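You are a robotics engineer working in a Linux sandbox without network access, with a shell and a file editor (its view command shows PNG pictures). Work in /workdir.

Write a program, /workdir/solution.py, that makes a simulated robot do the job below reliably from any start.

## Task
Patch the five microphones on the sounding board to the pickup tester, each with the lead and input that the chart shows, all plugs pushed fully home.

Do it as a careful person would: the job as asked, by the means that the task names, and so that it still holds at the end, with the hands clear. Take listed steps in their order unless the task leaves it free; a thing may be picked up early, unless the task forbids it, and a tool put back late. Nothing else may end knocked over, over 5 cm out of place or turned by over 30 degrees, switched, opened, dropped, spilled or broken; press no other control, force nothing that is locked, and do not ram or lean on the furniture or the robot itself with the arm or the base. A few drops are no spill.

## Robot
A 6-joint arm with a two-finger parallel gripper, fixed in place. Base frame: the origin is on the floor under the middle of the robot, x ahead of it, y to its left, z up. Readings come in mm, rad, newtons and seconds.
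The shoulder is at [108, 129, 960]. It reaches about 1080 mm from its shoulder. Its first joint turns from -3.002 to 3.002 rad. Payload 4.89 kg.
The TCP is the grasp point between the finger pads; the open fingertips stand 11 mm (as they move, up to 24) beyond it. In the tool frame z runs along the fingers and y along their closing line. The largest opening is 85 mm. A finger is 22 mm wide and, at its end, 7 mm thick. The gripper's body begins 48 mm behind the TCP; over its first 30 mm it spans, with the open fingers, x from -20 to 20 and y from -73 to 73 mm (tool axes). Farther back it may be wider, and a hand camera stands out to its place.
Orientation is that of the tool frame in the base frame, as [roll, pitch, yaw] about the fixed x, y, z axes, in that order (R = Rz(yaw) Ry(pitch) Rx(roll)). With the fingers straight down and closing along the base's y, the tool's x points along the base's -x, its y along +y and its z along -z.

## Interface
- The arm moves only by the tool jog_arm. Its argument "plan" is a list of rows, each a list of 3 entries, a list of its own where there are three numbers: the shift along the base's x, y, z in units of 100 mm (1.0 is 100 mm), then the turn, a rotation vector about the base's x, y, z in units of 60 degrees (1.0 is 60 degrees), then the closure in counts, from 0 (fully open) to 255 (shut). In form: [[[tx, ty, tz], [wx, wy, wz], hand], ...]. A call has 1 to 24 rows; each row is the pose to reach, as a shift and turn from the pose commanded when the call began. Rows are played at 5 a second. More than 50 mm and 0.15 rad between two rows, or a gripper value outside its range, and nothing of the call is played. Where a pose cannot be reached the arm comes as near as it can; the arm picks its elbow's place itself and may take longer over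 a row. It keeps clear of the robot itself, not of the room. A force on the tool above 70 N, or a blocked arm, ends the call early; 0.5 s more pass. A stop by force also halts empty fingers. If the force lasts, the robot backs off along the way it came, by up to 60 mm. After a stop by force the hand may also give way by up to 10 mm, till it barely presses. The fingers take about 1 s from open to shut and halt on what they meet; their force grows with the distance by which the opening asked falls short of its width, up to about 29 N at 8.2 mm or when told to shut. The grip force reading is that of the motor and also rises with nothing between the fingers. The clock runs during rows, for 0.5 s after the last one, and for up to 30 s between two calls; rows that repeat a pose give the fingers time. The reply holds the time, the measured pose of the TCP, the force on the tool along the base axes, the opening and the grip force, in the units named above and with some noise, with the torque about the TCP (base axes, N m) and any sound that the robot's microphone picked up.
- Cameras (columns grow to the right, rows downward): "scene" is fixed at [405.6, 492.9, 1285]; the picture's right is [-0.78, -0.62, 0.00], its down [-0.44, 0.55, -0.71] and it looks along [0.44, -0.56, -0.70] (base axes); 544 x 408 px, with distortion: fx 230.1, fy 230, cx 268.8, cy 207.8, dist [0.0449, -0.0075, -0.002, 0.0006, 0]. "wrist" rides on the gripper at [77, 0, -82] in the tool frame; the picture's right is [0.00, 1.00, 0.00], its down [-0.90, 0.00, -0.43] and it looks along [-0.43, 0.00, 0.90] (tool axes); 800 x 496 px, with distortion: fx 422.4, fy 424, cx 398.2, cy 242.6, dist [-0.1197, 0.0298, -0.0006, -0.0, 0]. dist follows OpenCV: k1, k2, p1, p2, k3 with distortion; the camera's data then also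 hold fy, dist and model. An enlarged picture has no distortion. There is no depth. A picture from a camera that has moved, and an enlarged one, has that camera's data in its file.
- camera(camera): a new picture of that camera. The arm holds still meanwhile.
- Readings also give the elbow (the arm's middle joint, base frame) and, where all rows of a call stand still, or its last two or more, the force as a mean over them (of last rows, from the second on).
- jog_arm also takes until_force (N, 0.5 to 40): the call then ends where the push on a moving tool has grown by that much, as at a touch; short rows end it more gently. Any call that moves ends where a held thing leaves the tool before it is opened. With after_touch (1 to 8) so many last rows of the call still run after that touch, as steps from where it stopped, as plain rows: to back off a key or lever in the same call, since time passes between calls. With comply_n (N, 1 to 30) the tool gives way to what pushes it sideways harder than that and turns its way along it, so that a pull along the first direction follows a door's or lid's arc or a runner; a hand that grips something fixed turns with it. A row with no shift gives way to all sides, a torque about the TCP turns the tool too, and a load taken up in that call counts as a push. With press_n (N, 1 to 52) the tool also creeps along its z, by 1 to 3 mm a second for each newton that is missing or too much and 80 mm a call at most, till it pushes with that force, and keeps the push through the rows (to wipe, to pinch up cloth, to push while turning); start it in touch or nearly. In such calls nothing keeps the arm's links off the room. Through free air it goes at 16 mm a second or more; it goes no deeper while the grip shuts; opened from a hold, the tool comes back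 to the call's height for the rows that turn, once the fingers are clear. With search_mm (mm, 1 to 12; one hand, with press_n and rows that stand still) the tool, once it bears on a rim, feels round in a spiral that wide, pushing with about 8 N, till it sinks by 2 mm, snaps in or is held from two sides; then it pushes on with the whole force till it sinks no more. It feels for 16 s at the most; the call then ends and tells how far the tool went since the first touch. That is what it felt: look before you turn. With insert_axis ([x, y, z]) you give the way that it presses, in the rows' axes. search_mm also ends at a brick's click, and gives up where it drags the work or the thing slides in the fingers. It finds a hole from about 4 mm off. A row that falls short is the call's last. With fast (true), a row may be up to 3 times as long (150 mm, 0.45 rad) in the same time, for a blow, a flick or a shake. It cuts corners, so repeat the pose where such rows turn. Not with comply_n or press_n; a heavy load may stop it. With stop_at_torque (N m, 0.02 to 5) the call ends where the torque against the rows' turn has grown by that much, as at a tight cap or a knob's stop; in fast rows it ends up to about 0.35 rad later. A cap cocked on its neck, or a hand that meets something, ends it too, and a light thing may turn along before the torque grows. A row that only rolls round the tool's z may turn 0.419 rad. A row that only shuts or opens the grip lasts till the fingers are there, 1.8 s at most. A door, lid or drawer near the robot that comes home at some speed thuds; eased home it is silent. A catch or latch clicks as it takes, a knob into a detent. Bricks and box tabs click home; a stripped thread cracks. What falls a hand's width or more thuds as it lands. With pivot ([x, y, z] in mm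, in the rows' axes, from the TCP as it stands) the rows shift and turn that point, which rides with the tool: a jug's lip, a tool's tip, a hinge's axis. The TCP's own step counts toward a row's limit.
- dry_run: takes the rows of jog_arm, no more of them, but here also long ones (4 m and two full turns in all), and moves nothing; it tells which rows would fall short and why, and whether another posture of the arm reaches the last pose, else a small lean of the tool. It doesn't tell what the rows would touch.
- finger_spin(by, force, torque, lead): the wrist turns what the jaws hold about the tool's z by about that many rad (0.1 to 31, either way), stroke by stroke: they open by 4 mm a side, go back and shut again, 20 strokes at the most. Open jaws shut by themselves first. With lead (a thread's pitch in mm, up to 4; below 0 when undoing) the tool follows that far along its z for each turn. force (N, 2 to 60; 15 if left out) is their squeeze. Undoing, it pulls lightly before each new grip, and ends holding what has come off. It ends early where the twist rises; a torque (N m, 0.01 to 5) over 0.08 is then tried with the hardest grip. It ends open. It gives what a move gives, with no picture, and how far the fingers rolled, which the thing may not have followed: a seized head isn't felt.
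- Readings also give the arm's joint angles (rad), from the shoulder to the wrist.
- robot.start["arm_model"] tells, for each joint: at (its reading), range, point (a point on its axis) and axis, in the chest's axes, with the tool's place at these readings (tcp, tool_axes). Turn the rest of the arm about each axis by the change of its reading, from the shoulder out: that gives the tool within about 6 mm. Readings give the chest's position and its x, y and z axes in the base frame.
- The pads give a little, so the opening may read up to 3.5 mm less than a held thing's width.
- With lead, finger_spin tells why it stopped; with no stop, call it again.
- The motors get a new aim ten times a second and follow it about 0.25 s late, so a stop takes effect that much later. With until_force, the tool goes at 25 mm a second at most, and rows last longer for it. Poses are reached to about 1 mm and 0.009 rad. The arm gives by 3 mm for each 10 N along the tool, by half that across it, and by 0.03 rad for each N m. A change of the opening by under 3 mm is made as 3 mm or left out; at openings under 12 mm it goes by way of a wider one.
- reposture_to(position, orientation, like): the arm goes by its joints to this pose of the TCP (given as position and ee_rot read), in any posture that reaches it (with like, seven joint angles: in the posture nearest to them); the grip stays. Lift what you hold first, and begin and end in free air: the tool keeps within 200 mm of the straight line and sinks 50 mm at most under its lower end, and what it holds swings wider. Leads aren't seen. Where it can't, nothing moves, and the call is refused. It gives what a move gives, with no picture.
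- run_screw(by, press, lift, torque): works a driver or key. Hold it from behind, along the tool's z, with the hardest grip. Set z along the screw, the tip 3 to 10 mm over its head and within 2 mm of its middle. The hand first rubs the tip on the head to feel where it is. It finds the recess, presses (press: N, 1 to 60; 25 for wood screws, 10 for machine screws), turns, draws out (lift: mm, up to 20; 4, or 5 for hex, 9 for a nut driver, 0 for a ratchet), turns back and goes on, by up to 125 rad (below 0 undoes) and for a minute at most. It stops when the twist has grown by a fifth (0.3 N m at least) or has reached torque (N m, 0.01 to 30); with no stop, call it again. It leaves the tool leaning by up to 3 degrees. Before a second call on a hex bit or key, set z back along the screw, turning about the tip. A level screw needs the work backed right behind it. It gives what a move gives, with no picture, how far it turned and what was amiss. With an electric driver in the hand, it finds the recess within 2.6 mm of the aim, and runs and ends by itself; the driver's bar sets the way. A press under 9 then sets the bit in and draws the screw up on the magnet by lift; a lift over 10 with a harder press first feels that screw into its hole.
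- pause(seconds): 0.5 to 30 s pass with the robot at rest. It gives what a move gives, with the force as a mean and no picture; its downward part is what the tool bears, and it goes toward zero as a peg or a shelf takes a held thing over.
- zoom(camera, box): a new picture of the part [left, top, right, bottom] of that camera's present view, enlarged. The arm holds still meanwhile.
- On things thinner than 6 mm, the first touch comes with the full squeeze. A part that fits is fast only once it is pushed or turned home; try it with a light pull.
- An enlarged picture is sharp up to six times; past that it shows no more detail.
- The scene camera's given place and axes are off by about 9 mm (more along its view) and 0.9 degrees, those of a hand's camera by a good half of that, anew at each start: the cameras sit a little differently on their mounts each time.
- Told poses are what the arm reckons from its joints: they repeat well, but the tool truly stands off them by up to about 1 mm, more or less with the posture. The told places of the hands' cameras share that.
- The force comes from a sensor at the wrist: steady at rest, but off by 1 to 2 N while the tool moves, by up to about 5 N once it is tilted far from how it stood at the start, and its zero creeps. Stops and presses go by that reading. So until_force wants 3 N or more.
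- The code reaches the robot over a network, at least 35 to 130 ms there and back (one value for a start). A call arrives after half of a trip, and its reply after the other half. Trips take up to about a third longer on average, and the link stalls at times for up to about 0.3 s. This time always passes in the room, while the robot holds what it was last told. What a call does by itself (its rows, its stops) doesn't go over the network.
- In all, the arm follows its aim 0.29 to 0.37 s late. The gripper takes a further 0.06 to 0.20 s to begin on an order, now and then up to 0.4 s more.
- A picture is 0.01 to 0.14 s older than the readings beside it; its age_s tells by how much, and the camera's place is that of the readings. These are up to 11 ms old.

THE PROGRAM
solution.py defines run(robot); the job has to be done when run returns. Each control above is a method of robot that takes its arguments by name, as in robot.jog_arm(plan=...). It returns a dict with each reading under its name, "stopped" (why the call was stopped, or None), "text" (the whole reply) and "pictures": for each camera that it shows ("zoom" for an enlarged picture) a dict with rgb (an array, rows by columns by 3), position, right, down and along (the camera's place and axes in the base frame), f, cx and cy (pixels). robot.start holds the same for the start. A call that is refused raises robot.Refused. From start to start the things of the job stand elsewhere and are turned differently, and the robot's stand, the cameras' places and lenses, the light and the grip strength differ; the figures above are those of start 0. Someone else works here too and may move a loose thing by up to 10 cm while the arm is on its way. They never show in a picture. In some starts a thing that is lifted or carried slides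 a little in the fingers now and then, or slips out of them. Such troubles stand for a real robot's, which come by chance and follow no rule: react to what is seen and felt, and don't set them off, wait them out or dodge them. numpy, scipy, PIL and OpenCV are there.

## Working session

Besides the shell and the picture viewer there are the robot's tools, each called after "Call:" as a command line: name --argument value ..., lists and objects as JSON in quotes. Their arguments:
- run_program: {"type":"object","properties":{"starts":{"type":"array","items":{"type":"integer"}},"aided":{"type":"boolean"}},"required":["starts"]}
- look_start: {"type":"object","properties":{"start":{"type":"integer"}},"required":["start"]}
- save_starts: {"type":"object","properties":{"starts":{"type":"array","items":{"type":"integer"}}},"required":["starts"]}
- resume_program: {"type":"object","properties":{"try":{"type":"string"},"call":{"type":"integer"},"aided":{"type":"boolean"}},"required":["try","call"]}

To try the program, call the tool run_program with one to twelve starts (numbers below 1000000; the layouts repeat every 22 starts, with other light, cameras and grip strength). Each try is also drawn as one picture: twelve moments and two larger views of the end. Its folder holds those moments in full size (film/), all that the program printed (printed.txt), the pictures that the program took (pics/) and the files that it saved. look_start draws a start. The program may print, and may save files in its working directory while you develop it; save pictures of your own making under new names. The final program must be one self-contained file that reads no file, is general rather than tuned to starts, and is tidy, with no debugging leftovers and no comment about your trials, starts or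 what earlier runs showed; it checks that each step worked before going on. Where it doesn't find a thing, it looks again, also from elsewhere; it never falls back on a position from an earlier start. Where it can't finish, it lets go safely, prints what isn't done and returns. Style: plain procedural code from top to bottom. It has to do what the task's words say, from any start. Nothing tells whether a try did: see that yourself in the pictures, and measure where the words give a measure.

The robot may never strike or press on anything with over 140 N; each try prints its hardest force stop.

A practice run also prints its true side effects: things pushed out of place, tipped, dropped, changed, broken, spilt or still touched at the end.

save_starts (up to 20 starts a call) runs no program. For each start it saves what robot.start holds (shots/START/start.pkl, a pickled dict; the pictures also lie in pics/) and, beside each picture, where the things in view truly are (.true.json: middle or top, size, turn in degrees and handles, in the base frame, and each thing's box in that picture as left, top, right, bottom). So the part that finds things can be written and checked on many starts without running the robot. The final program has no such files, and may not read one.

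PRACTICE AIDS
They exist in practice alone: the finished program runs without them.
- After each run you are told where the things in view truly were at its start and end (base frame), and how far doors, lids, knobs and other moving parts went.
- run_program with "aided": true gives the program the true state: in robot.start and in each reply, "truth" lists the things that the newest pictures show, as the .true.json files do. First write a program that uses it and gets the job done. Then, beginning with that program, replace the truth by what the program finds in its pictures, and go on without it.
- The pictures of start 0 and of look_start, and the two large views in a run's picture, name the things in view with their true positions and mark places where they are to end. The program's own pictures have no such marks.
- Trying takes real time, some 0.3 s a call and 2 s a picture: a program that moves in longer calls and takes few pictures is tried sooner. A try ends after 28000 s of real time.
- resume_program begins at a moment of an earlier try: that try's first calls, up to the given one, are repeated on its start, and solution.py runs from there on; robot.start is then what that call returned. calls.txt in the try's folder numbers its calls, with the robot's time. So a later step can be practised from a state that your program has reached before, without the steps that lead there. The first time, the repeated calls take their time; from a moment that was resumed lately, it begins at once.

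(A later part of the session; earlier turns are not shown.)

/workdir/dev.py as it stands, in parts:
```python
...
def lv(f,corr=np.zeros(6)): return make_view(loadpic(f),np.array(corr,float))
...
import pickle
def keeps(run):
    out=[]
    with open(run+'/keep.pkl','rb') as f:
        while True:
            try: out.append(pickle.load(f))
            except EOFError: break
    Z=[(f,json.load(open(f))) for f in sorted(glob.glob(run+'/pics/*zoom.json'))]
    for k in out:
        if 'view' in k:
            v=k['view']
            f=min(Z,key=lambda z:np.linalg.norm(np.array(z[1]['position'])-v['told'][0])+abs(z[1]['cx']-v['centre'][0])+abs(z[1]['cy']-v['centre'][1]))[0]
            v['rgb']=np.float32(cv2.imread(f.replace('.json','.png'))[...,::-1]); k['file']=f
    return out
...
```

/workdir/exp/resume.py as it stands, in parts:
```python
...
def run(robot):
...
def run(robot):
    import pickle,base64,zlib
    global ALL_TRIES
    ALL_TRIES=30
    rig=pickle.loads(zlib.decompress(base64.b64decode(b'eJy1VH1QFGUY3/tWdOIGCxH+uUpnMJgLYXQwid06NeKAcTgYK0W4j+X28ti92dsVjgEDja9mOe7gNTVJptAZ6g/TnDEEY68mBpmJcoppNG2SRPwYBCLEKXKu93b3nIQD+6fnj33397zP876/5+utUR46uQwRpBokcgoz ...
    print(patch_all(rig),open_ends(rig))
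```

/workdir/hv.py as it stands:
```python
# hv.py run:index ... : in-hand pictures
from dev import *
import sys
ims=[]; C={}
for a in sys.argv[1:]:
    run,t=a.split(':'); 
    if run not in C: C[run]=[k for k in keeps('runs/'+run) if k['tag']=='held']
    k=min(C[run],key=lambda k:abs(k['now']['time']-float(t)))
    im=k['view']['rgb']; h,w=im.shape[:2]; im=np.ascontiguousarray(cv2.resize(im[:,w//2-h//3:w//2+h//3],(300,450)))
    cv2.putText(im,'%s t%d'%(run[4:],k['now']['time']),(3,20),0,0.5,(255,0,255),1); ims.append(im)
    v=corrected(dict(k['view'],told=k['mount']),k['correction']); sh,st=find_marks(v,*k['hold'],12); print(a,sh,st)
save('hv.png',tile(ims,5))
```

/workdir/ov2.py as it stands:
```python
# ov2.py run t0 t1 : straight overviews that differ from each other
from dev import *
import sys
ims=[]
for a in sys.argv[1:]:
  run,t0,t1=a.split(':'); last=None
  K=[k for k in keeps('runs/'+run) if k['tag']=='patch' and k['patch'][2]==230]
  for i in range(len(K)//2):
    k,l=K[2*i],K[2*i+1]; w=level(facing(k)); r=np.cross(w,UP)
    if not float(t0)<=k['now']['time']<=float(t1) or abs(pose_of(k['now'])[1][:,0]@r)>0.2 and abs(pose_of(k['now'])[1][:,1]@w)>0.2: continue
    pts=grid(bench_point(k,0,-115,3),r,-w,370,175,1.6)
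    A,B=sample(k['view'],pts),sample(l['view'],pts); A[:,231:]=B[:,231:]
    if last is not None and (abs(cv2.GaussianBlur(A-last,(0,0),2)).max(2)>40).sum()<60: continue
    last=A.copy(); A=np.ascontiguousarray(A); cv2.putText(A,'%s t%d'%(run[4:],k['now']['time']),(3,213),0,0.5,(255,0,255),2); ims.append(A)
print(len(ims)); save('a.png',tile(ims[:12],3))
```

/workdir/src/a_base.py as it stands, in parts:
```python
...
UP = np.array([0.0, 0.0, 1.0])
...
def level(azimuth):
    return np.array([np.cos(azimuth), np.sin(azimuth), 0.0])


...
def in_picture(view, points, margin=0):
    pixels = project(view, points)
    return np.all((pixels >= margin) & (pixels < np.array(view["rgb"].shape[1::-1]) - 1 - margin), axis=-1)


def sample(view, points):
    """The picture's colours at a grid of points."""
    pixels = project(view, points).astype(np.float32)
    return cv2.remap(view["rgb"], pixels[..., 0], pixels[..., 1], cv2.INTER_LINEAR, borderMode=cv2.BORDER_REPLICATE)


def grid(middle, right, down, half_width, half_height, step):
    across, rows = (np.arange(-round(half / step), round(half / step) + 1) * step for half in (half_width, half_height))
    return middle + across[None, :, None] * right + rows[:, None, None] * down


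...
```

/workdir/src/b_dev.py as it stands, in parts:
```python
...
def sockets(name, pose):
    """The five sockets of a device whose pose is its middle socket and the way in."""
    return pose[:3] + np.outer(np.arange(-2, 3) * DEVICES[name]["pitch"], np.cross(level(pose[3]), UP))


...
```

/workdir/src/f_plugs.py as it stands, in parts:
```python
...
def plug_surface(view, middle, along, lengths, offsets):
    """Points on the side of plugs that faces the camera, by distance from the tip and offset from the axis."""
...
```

View /workdir/v/a.png

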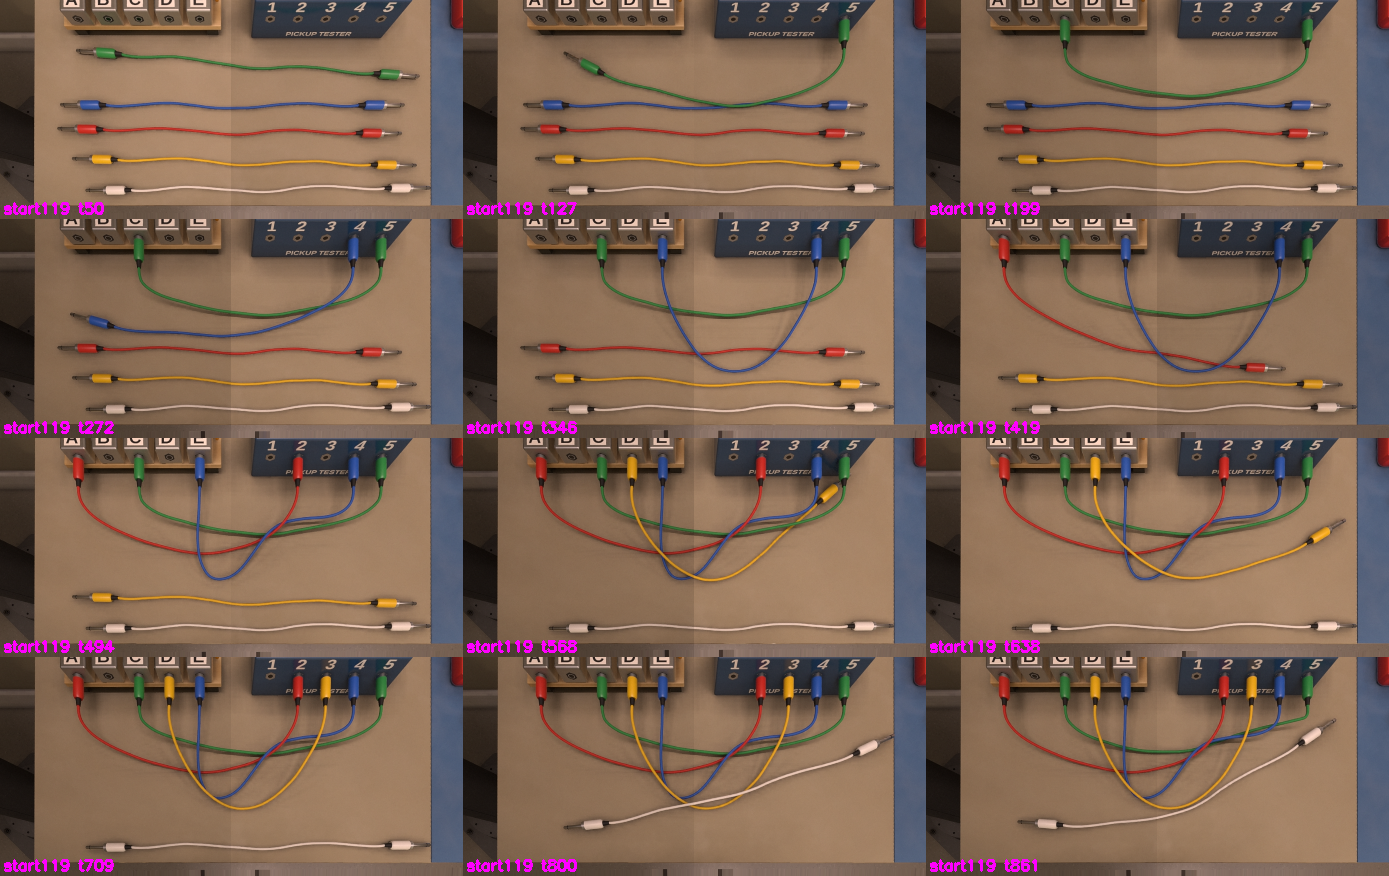

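```bash
cd /workdir && ls runs | tr '\n' ' ' | tail -c 900; echo; ls runs/025_start119 runs/025_start119/pics | head -40; cat > t28.py <<'EOF'
from dev import *
import sys
from multiprocessing import Pool
def one(run):
    try: K=[k for k in keeps(run) if k['tag']=='patch']
    except Exception as e: return run+' '+str(e)
    if not K: return run+' none'
    k=K[0]; pose=k['poses']['board']; inw=level(pose[3]); r=np.cross(inw,UP)
    def label(v):
        c=np.vstack([sample(v,grid(s+17*UP+15.5*inw,r,-inw,10,10,1)).reshape(-1,3) for s in sockets('board',pose) if in_picture(v,s+17*UP+15.5*inw,10)] or [np.zeros((1,3))])
        b=c.sum(1); return c[(b>=np.percentile(b,60))&(b<=np.percentile(b,90))].mean(0)
    out=run[5:]+' ov '+str(label(k['view']).round())
    fs=sorted(glob.glob(run+'/pics/*wrist.png'))
    L=[label(lv(f,k['correction'])) for f in fs[1:12]]
    out+=' sv '+' '.join('%.2f,%.2f(%d)'%(l[0]/l[1],l[2]/l[1],l.max()) for l in L if l.min()>60)
    W=[k for k in K if k['patch'][2]==75]
    for k in W:
        m,a,_,_=k['patch']; c=np.median(sample(k['view'],plug_surface(k['view'],m,a,np.arange(38,59,2),[-4,-2,0,2,4])).reshape(-1,3),axis=0)
        if c.min()/c.max()>0.62: out+=' | W %.2f,%.2f(%d)'%(c[0]/c[1],c[2]/c[1],c.max())
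        if len(out)>230: break
    return out
with Pool(8) as p:
    for o in p.map(one,sorted(glob.glob('runs/016*')+glob.glob('runs/022*')+glob.glob('runs/025*'))): print(o)
EOF
nproc; python3 t28.py
```

```text
006_start0 006_start2 007_start0 007_start2 008_start0 008_start2 008_start8 009_start8 010_start1 010_start11 010_start12 010_start14 010_start16 010_start18 010_start20 010_start21 010_start3 010_start5 010_start7 010_start9 011_start0 011_start10 011_start13 011_start15 011_start17 011_start19 011_start2 011_start20 011_start4 011_start6 012_start21 012_start3 013_start15 014_start18 014_start2 014_start7 015_start7 016_start12 016_start16 016_start17 016_start18 016_start2 016_start21 016_start7 016_start9 017_start7 018_start7 019_start7 020_start7 021_start0 021_start7 022_start1 022_start10 022_start11 022_start13 022_start14 022_start15 022_start19 022_start3 022_start4 022_start5 022_start6 022_start8 023_start15 024_start15 025_start112 025_start117 025_start118 025_start119 025_start121 025_start122 025_start123 025_start125 025_start126 025_start127 025_start128 025_start130 
runs/025_start119:
calls.txt
film
film.png
keep.pkl
log.txt
pics
printed.txt
solution.py

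runs/025_start119/pics:
000_scene.json
000_scene.png
000_wrist.json
000_wrist.png
005_wrist.json
005_wrist.png
008_wrist.json
008_wrist.png
010_wrist.json
010_wrist.png
017_wrist.json
017_wrist.png
019_wrist.json
019_wrist.png
022_wrist.json
022_wrist.png
024_wrist.json
024_wrist.png
027_wrist.json
027_wrist.png
030_wrist.json
030_wrist.png
036_zoom.json
036_zoom.png
037_zoom.json
037_zoom.png
040_zoom.json
040_zoom.png
055_zoom.json
2
Still running in the background as job /tmp/bash_jobs.1000/29bb10a0e119 (pid 5984).
```

```bash
cd /workdir && kill -- -$(cat /tmp/bash_jobs.1000/29bb10a0e119/pid); free -g; df -h . | tail -1; python3 - <<'EOF'
import re
s=open('dev.py').read()
s=s.replace("def keeps(run):","def keeps(run,want=lambda k:True):").replace("    for k in out:\n        if 'view' in k:","    out=[k for k in out if want(k)]\n    for k in out:\n        if 'view' in k:")
open('dev.py','w').write(s)
s=open('t28.py').read()
s=s.replace("keeps(run) if","keeps(run,lambda k:k['tag']=='patch' and (k['now']['time']<62 or k['patch'][2]==75 and k['now']['time']<1000)) if")
s=s[:s.index("with Pool")]+"for r in sorted(glob.glob('runs/016*')+glob.glob('runs/022*')+glob.glob('runs/025*')): print(one(r),flush=True)\n"
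open('t28.py','w').write(s)
EOF
timeout 500 python3 t28.py
```

```text
               total        used        free      shared  buff/cache   available
Mem:               3           0           3           0           0           3
Swap:              0           0           0
/dev/vda        252G  4.1G   78G   5% /
016_start12 ov [251. 253. 253.] sv 1.01,0.94(230) 1.01,0.95(243) 1.01,0.95(241) 1.01,0.95(250) 1.01,0.94(240) 1.01,0.95(241) | W 1.07,0.80(169) | W 1.00,0.94(228) | W 1.00,0.98(243)
016_start16 ov [0. 0. 0.] sv 0.99,0.99(226) 0.99,0.99(225) 0.99,0.99(236) 0.99,0.99(220) 0.98,0.99(222) | W 0.96,0.98(156) | W 0.96,1.00(203)
016_start17 ov [0. 0. 0.] sv 0.99,1.00(251) 0.99,1.01(236) 0.99,1.00(230) 0.98,1.02(243) 0.99,1.00(240) | W 1.06,0.87(140) | W 0.98,1.00(254)
016_start18 ov [0. 0. 0.] sv 1.02,0.95(237) 1.02,0.96(235) 1.02,0.95(217) 1.02,0.95(250) | W 1.00,0.96(228) | W 1.01,0.99(224)
016_start2 ov [0. 0. 0.] sv 0.94,0.95(224) 0.94,0.95(217) 0.94,0.95(215) 0.94,0.95(223) 0.94,0.95(225) | W 0.91,0.97(234) | W 0.92,1.01(238)
016_start21 ov [255. 255. 245.] sv 1.04,0.92(214) 1.04,0.92(201) 1.05,0.92(208) 1.04,0.92(216) 1.05,0.91(225) 1.04,0.92(220) | W 1.01,0.93(215) | W 1.00,1.00(254)
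016_start7 ov [0. 0. 0.] sv 1.05,0.90(206) 1.05,0.90(232) 1.05,0.90(217) 1.05,0.90(237)
016_start9 ov [0. 0. 0.] sv 1.04,0.95(223) 1.04,0.94(224) 1.04,0.94(209) 1.02,0.96(240) 1.04,0.94(191) | W 0.97,1.00(213) | W 1.02,0.98(254)
022_start1 ov [255. 255. 255.] sv 1.00,0.96(241) 1.00,1.00(254) 1.00,0.96(231) 1.00,1.00(254) 0.99,0.97(245) 0.99,0.95(237) | W 0.95,0.99(228) | W 1.00,0.99(254)
022_start10 ov [0. 0. 0.] sv 1.02,0.92(209) 1.02,0.92(225) 1.02,0.92(230) 1.02,0.91(224) | W 1.00,0.93(171) | W 0.99,0.96(215)
022_start11 ov [0. 0. 0.] sv 1.00,0.96(214) 1.00,0.99(254) 1.01,0.93(229) 1.00,0.95(220) | W 0.97,0.96(213) | W 1.00,1.00(255)
022_start13 ov [0. 0. 0.] sv 1.05,0.93(220) 1.06,0.92(225) 1.06,0.92(217) 1.06,0.93(214) 1.06,0.92(206) | W 1.01,0.97(172) | W 1.00,0.99(240)
022_start14 ov [0. 0. 0.] sv 1.00,0.99(251) 0.99,0.98(235) 1.00,1.00(254) 0.98,0.98(250) 1.00,1.00(254) | W 1.01,0.84(102) | W 1.02,0.84(105) | W 1.00,1.00(254) | W 1.00,1.00(254)
022_start15 ov [0. 0. 0.] sv 1.01,0.99(240) 1.01,0.99(251) 1.01,0.98(248) 1.01,0.99(250) 1.02,0.98(245) | W 1.00,1.00(254) | W 1.03,0.99(181)
022_start19 ov [0. 0. 0.] sv 0.99,1.00(251) 0.98,1.00(252) 0.99,1.00(253) 0.98,0.99(234) 0.98,1.00(229) 0.98,0.99(252) 1.00,1.00(254) | W 0.98,1.00(254) | W 0.99,1.00(244)
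022_start3 ov [0. 0. 0.] sv 1.01,0.98(230) 1.01,0.98(214) 1.01,0.98(221) 1.00,0.99(236) 1.01,0.98(240) | W 0.98,1.00(227) | W 1.01,0.99(253)
022_start4 ov [0. 0. 0.] sv 1.00,0.96(228) 1.00,0.95(208) 1.00,0.95(205) 1.00,0.95(206) 1.00,0.95(204) | W 0.97,0.97(174) | W 0.97,1.01(237)
022_start5 ov [0. 0. 0.] sv 0.99,0.98(208) 0.98,0.97(190) 0.98,0.96(184) 0.98,0.97(212) 0.98,0.96(202) 0.98,0.98(213) 0.98,0.96(202) 0.98,0.95(186) | W 0.98,0.99(239) | W 1.01,0.99(236)
022_start6 ov [0. 0. 0.] sv 1.06,0.95(201) 1.07,0.95(222) 1.07,0.95(211) 1.07,0.95(228) 1.08,0.95(202) | W 1.05,0.95(225) | W 1.03,0.98(254)
runs/022_start8 none
025_start112 ov [0. 0. 0.] sv 0.99,1.01(250) 1.00,1.00(254) 0.98,1.01(250) 0.98,1.01(249) 0.99,1.00(254) | W 0.99,1.00(254) | W 1.00,1.00(254)
025_start117 ov [0. 0. 0.] sv 0.96,0.99(201) 0.96,0.99(239) 0.96,0.99(196) 0.96,0.99(190) 0.96,0.99(221) 0.95,0.99(192) | W 0.93,1.02(208) | W 0.98,1.00(254)
025_start118 ov [246. 250. 253.] sv 0.99,1.02(227) 0.98,1.03(196) 0.99,1.02(198) 0.98,1.03(222) 0.99,1.02(210) 0.98,1.03(230) 0.98,1.03(223) | W 1.03,1.03(45) | W 1.00,1.33(90)
025_start119 ov [0. 0. 0.] sv 1.09,0.92(252) 1.13,0.91(254) 1.18,0.91(215) 1.18,0.91(223) 1.07,0.91(254) | W 1.18,0.91(216) | W 1.18,0.90(216) | W 1.18,0.91(201) | W 1.18,0.91(205) | W 1.18,0.89(234) | W 1.18,0.91(231) | W 1.18,0.89(213)
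025_start121 ov [0. 0. 0.] sv 1.01,0.97(201) 1.00,0.98(211) 1.01,0.97(204) 1.00,0.98(217) | W 1.02,0.94(125) | W 0.98,1.00(253) | W 1.00,1.00(254)
025_start122 ov [239. 237. 243.] sv 1.00,1.03(245) 1.01,1.04(195) 1.01,1.04(203) 1.01,1.04(184) 1.01,1.04(200) 1.01,1.04(204) 1.01,1.03(193) | W 0.99,1.01(216) | W 1.00,1.00(254)
025_start123 ov [0. 0. 0.] sv 1.01,0.98(238) 1.01,0.97(238) 1.01,0.97(240) 1.00,0.99(253) 1.00,0.98(251) | W 0.99,0.99(216) | W 1.00,1.00(254)
025_start125 ov [0. 0. 0.] sv 1.00,1.00(251) 0.99,1.00(225) 0.98,1.00(242) 0.99,1.00(217) 0.98,1.01(237) 1.00,0.99(249) | W 0.96,1.02(203) | W 0.98,1.00(252)
025_start126 ov [0. 0. 0.] sv 1.00,0.98(254) 1.00,1.00(254) 1.01,0.93(251) 1.00,0.96(254) 1.00,1.00(254) | W 1.02,0.93(221) | W 1.00,1.00(254)
025_start127 ov [0. 0. 0.] sv 1.01,0.95(235) 1.00,0.98(254) 1.00,0.96(252) 1.00,0.97(254) 1.00,1.00(254) | W 1.00,0.94(212) | W 1.00,1.00(254)
025_start128 ov [0. 0. 0.] sv 0.99,1.02(193) 0.99,1.02(210) 0.99,1.02(187) 0.99,1.02(206) | W 0.97,1.03(251) | W 1.00,1.00(254)
025_start130 ov [0. 0. 0.] sv 1.03,0.95(245) 1.04,0.94(248) 1.04,0.94(221) 1.04,0.94(243) 1.01,0.95(254) | W 1.02,0.93(187) | W 1.05,0.93(192)
```

```bash
cd /workdir && grep -v '^socket\|push\|^hides' runs/025_start118/log.txt | sed -n 24,125p | cut -c1-170; python3 ov2.py 025_start118:200:1200
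```

```text
held [-1.3, -1.5, -1.6, -1.7] [4.8, 7.7, 10.5, 9.7] tip [1.4, -0.0, 0.1] misfit 0.4
enter 0 0 6.1 0.8
down -0.7 [1.1, -0.9, 0.4]
width 14.0
seen w(-215,-231) y(-223,-182) r(-221,-151) b(-202,-13) r(230,-152) y(225,-183) w(237,-218)
== blue board 0 276.0
seen w(-215,-231) y(-223,-182) r(-220,-151) b(-204,-12) r(229,-152) y(226,-183) w(234,-217) w(-86,-61)
== blue board 3 284.0
tug [-95.6, -45.8] [-95.3, -165.8] 70.0 -18.5
down 0.1 [0.0, 0.2, 1.4]
drawn 2.8 [0.1, 0.1, 70.3] [0.9, 0.0, -0.3]
drawn 2.8 [85.4, -84.9, 69.8] [0.9, 0.6, -0.1]
seen b(-101,-92) w(-215,-231) y(-224,-182) r(-221,-151) y(226,-184) r(229,-152) w(236,-217)
== blue board 0 328.6
grasp (0, 10, 0, 49) 20.0 3.6
down 0.6 [1.0, -0.5, 0.2]
width 13.5
held [4.1, 5.7, 7.4, 6.1] [1.0, 6.8, 7.4, 0.1] tip [0.2, -0.7, -10.9] misfit 4.1
down 0.1 [1.0, -0.4, 1.0]
TROUBLE the plug does not lie straight in the fingers
seen b(-100,-91) w(-216,-231) y(-223,-182) r(-220,-151) r(228,-151) y(226,-184) w(236,-217)
== blue board 1 371.3
grasp (0, 10, 0, 46) 20.0 3.4
down -0.2 [0.4, -0.7, 0.1]
width 13.5
held [10.2, 8.8, 7.0, 7.6] [2.1, 3.3, 7.8, 0.1] tip [-13.7, 0.5, 5.6] misfit 3.5
down -0.4 [0.7, -0.7, 0.6]
TROUBLE the plug does not lie straight in the fingers
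seen b(-99,-91) w(-215,-231) y(-223,-182) r(-220,-151) r(229,-152) y(226,-183) w(234,-218)
== blue board 2 414.3
grasp (0, 10, 0, 49) 20.0 3.7
down -0.2 [0.9, 0.0, 0.6]
width 13.5
held [9.3, 8.4, 7.4, 6.9] [2.4, 2.4, 7.5, 0.3] tip [-9.4, 0.1, -0.8] misfit 0.6
down -0.2 [1.2, -0.5, 0.4]
TROUBLE the plug does not lie straight in the fingers
seen b(-99,-91) w(-215,-231) y(-224,-182) r(-220,-150) r(229,-152) y(226,-184) w(237,-217)
== blue board 3 457.1
tug [13.1, -133.1] [33.2, -167.6] 20.0 7.8
down -0.1 [0.0, -0.1, 0.8]
drawn 2.8 [-0.6, -0.1, 20.4] [0.3, -0.5, -0.3]
drawn 2.8 [38.3, -10.2, 19.7] [0.2, -0.3, -0.1]
seen b(-93,-100) w(-214,-231) y(-225,-182) r(-221,-151) y(225,-184) r(229,-152) w(234,-218) w(-49,-196)
== blue board 0 493.1
grasp (0, 5, -5, 52) 20.0 3.4
down 0.4 [0.8, -0.7, 0.6]
width 13.5
held [10.4, 8.5, 6.4, 6.1] [2.2, 2.9, 7.0, 0.1] tip [-12.3, 0.3, 3.5] misfit 2.2
down -0.1 [0.5, 0.1, 0.4]
TROUBLE the plug does not lie straight in the fingers
seen b(-92,-100) w(-215,-231) y(-225,-182) r(-220,-151) r(228,-152) y(224,-187) w(236,-218) w(-53,-195)
== blue board 1 534.9
grasp (0, 5, -5, 52) 20.0 3.4
down -0.4 [0.3, -0.7, -0.2]
width 13.5
held [9.7, 7.8, 6.1, 3.4] [2.3, 3.2, 7.2, 3.7] tip [-6.4, -0.5, -7.9] misfit 3.3
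enter 0 0 6.2 1.1
TROUBLE the plug has not stayed in its socket
seen w(-215,-231) y(-223,-182) b(-38,-11) r(-221,-151) r(230,-152) y(225,-184) w(235,-218)
== blue board 2 578.5
grasp (16, 15, 0, 52) 30.0 3.0
down 0.2 [1.2, -0.8, 0.1]
width 14.0
held [5.4, 6.8, 9.8, 8.9] [0.1, 5.7, 8.9, 6.0] tip [-1.1, -0.6, -11.5] misfit 4.4
down -0.2 [1.2, -1.0, 1.2]
TROUBLE the plug does not lie straight in the fingers
seen w(-215,-231) b(-38,-15) y(-223,-182) r(-221,-151) r(228,-152) y(225,-184) w(236,-218)
== blue board 3 623.9
tug [-58.2, -51.1] [-103.0, -129.2] 70.0 9.0
down 0.1 [0.3, -0.8, 0.8]
drawn 6.0 [0.9, -0.1, 69.5] [1.0, -0.8, 0.2]
drawn 6.0 [23.7, -86.9, 69.9] [0.6, -0.9, -0.2]
seen w(-215,-231) b(-87,-93) y(-224,-182) r(-221,-151) r(229,-152) y(225,-187) w(234,-217)
== blue board 0 675.3
grasp (0, 10, 0, 49) 40.0 3.7
down 0.5 [0.5, -0.3, 0.7]
width 13.5
held [4.6, 2.3, 2.5, 0.3] [2.9, 7.0, 9.4, 7.5] tip [-2.2, -0.3, -5.9] misfit 5.6
down -0.1 [1.1, -1.3, 0.9]
TROUBLE the plug does not lie straight in the fingers
seen b(-87,-92) w(-217,-231) y(-225,-182) r(-222,-151) y(225,-184) r(228,-152) w(237,-217)
== blue board 1 718.6
grasp (0, 10, 0, 49) 40.0 3.7
down -0.2 [1.2, -1.0, 1.1]
width 13.5
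held [5.0, 2.7, 2.6, 0.3] [2.8, 6.7, 9.2, 7.5] tip [-2.6, -0.4, -6.1] misfit 5.6
down 0.1 [1.1, -0.6, 0.5]
TROUBLE the plug does not lie straight in the fingers
seen b(-87,-92) w(-215,-231) y(-224,-182) r(-220,-150) r(228,-152) y(224,-187) w(236,-218)
== blue board 2 761.5
grasp (0, 10, 0, 49) 50.0 3.7
down 0.1 [1.2, -0.6, 1.1]
width 13.5
held [5.6, 3.3, 3.3, 1.0] [3.1, 6.5, 8.8, 7.0] tip [-3.1, -0.3, -6.1] misfit 5.5
down 0.5 [1.1, -1.0, 1.0]
TROUBLE the plug does not lie straight in the fingers
seen w(-215,-231) b(-86,-90) y(-225,-182) r(-222,-151) r(228,-156) y(225,-187)
== blue board 3 804.5
tug [-98.4, -129.6] [-138.4, -129.7] 20.0 12.3
down 0.2 [0.7, -0.7, 0.9]
drawn 2.8 [-0.3, -0.4, 20.1] [1.0, -0.7, -0.6]
drawn 2.8 [-28.3, -28.9, 20.1] [0.8, -0.4, 0.2]
13
```

View /workdir/v/a.png

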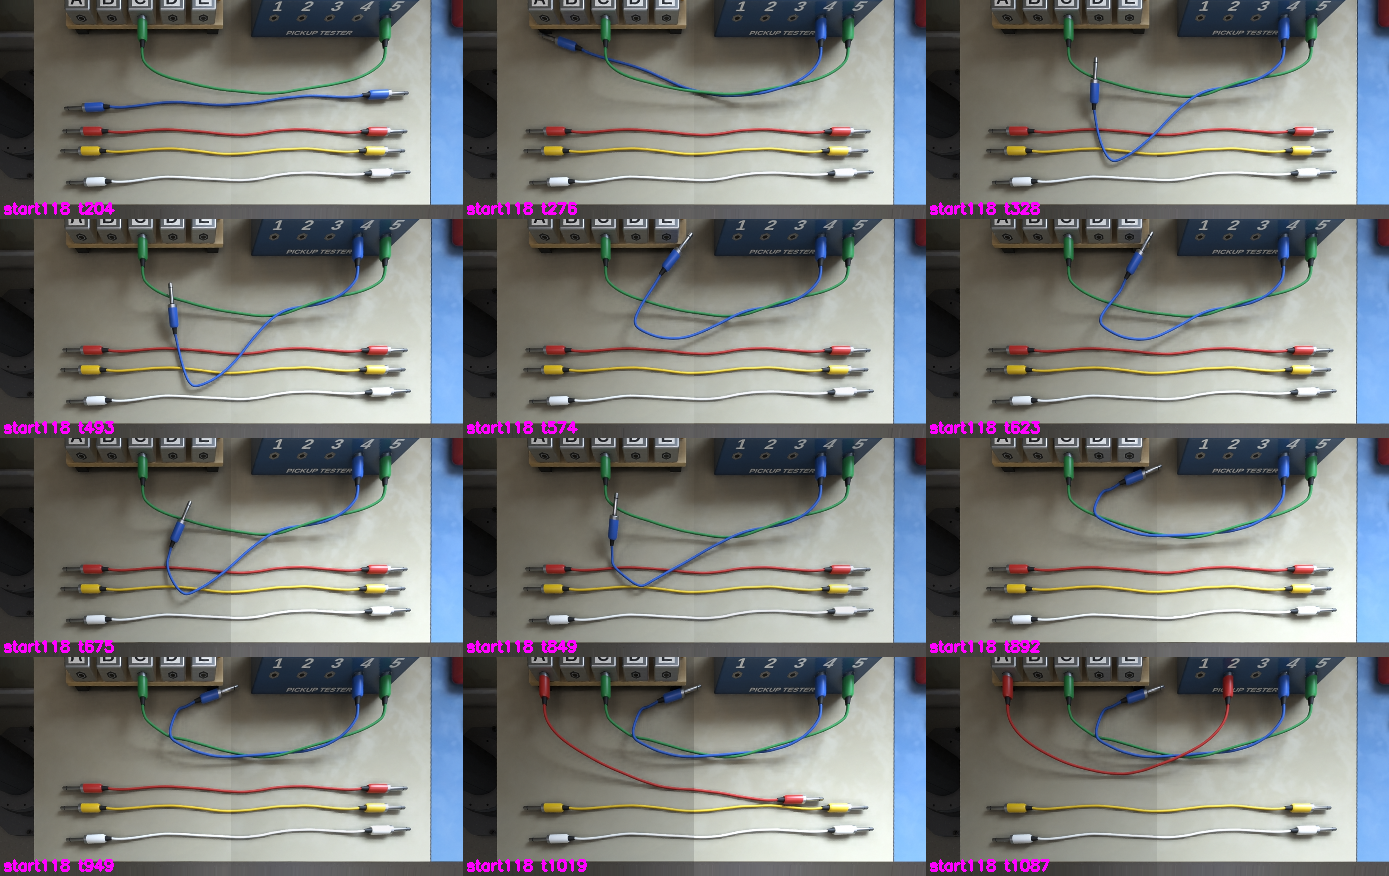

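```bash
cd /workdir && python3 - <<'EOF'
s=open('hv.py').read()
s=s.replace("keeps('runs/'+run) if k['tag']=='held'","keeps('runs/'+run,lambda k:k['tag']=='held')")
open('hv.py','w').write(s)
for f in ('ov2.py',):
    s=open(f).read()
    s=s.replace("keeps('runs/'+run) if k['tag']=='patch' and k['patch'][2]==230","keeps('runs/'+run,lambda k:k['tag']=='patch' and k['patch'][2]==230 and float(t0)-0.01<=k['now']['time']<=float(t1)+20)")
    open(f,'w').write(s)
EOF
python3 hv.py 025_start118:230 025_start118:350 025_start118:392 025_start118:435 025_start118:515 025_start118:555 025_start118:600 025_start118:697 025_start118:740 025_start118:870;  grep -v '^socket\|push\|^hides' runs/025_start118/log.txt | sed -n 126,175p | cut -c1-170
```

```text
025_start118:230 [-1.32 -1.52 -1.56 -1.72] [0.48 0.77 1.05 0.97]
025_start118:350 [4.08 5.68 7.4  6.12] [0.1  0.68 0.74 0.01]
025_start118:392 [10.16  8.76  6.96  7.56] [0.21 0.33 0.78 0.01]
025_start118:435 [9.28 8.4  7.36 6.88] [0.24 0.24 0.75 0.03]
025_start118:515 [10.44  8.48  6.36  6.08] [0.22 0.29 0.7  0.01]
025_start118:555 [9.68 7.76 6.08 3.44] [0.23 0.32 0.72 0.37]
025_start118:600 [5.36 6.76 9.8  8.92] [0.01 0.57 0.89 0.6 ]
025_start118:697 [4.56 2.32 2.52 0.32] [0.29 0.7  0.94 0.75]
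025_start118:740 [5.04 2.68 2.64 0.32] [0.28 0.67 0.92 0.75]
025_start118:870 [ 9.88 11.16  9.92  9.92] [0.1  0.62 0.58 0.24]
seen b(-130,-89) w(-215,-231) y(-226,-182) r(-221,-151) r(229,-152) y(226,-184) w(237,-218)
== blue board 0 849.9
grasp (0, 10, 0, 49) 50.0 3.7
down -0.7 [1.5, -1.2, 1.1]
width 13.5
held [9.9, 11.2, 9.9, 9.9] [1.0, 6.2, 5.8, 2.4] tip [-8.8, -0.1, -3.7] misfit 2.5
enter 0 0 5.8 2.0
TROUBLE the plug has not stayed in its socket
seen w(-215,-231) b(-37,-5) y(-226,-182) r(-220,-150) r(228,-152) y(224,-187) w(238,-216)
== blue board 1 892.1
TROUBLE the plug does not show where it was
seen w(-215,-231) b(-38,-6) y(-223,-183) r(-221,-151) r(228,-152) y(225,-183) w(237,-217)
== blue board 2 900.1
seen w(-215,-231) b(-38,-6) y(-226,-182) r(-220,-151) r(228,-152) y(226,-183) w(235,-217)
== blue board 3 908.3
tug [-91.3, -67.8] [-74.3, -130.5] 70.0 -8.0
down 7.7 [0.0, -0.7, 3.6]
down 6.9 [0.0, -0.6, 4.2]
TROUBLE the fingers did not get the cord
seen w(-214,-231) b(-35,-5) y(-223,-182) r(-222,-151) r(229,-152) y(225,-183) w(236,-218)
== red board 0 949.6
grasp (0, 0, -5, 52) 20.0 3.4
down 0.1 [1.3, -0.9, 0.7]
width 14.0
held [-1.1, -1.4, -1.7, -1.8] [4.9, 7.8, 9.7, 7.6] tip [0.9, 0.0, 0.5] misfit 0.2
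enter 0 0 6.0 1.9
down -0.3 [2.0, -0.7, 0.6]
width 13.5
seen w(-215,-231) r(156,-171) y(-226,-182) b(-34,-5) y(224,-187) w(235,-217)
== red tester 0 1019.1
grasp (0, 0, 10, 52) 20.0 3.3
down 0.2 [0.4, -1.1, 0.3]
width 14.0
held [-1.6, -1.9, -2.1, -2.2] [4.2, 7.8, 10.0, 8.1] tip [1.6, 0.0, 0.2] misfit 0.2
enter 0 0 6.8 1.6
down 0.7 [1.3, -1.2, 0.9]
width 14.0
seen w(-215,-231) b(-34,-5) y(-225,-182) y(224,-187) w(237,-218)
== blue board 0 1087.2
seen w(-215,-231) b(-34,-5) y(-225,-182) y(224,-187)
== blue board 3 1095.8
tug [-82.0, -78.4] [38.0, -78.1] 70.0 -18.1
down 4.4 [0.8, -1.0, 2.7]
down 4.1 [0.6, -1.0, 3.0]
TROUBLE the fingers did not get the cord
seen w(-215,-231) y(-225,-182) b(-29,-6) y(224,-187) w(237,-217)
== blue board 0 1128.5
seen w(-215,-231) y(-224,-182) b(-29,-6) y(224,-187) w(236,-218)
== blue board 3 1136.5
tug [-83.0, -34.3] [-127.8, -112.4] 70.0 2.8
```

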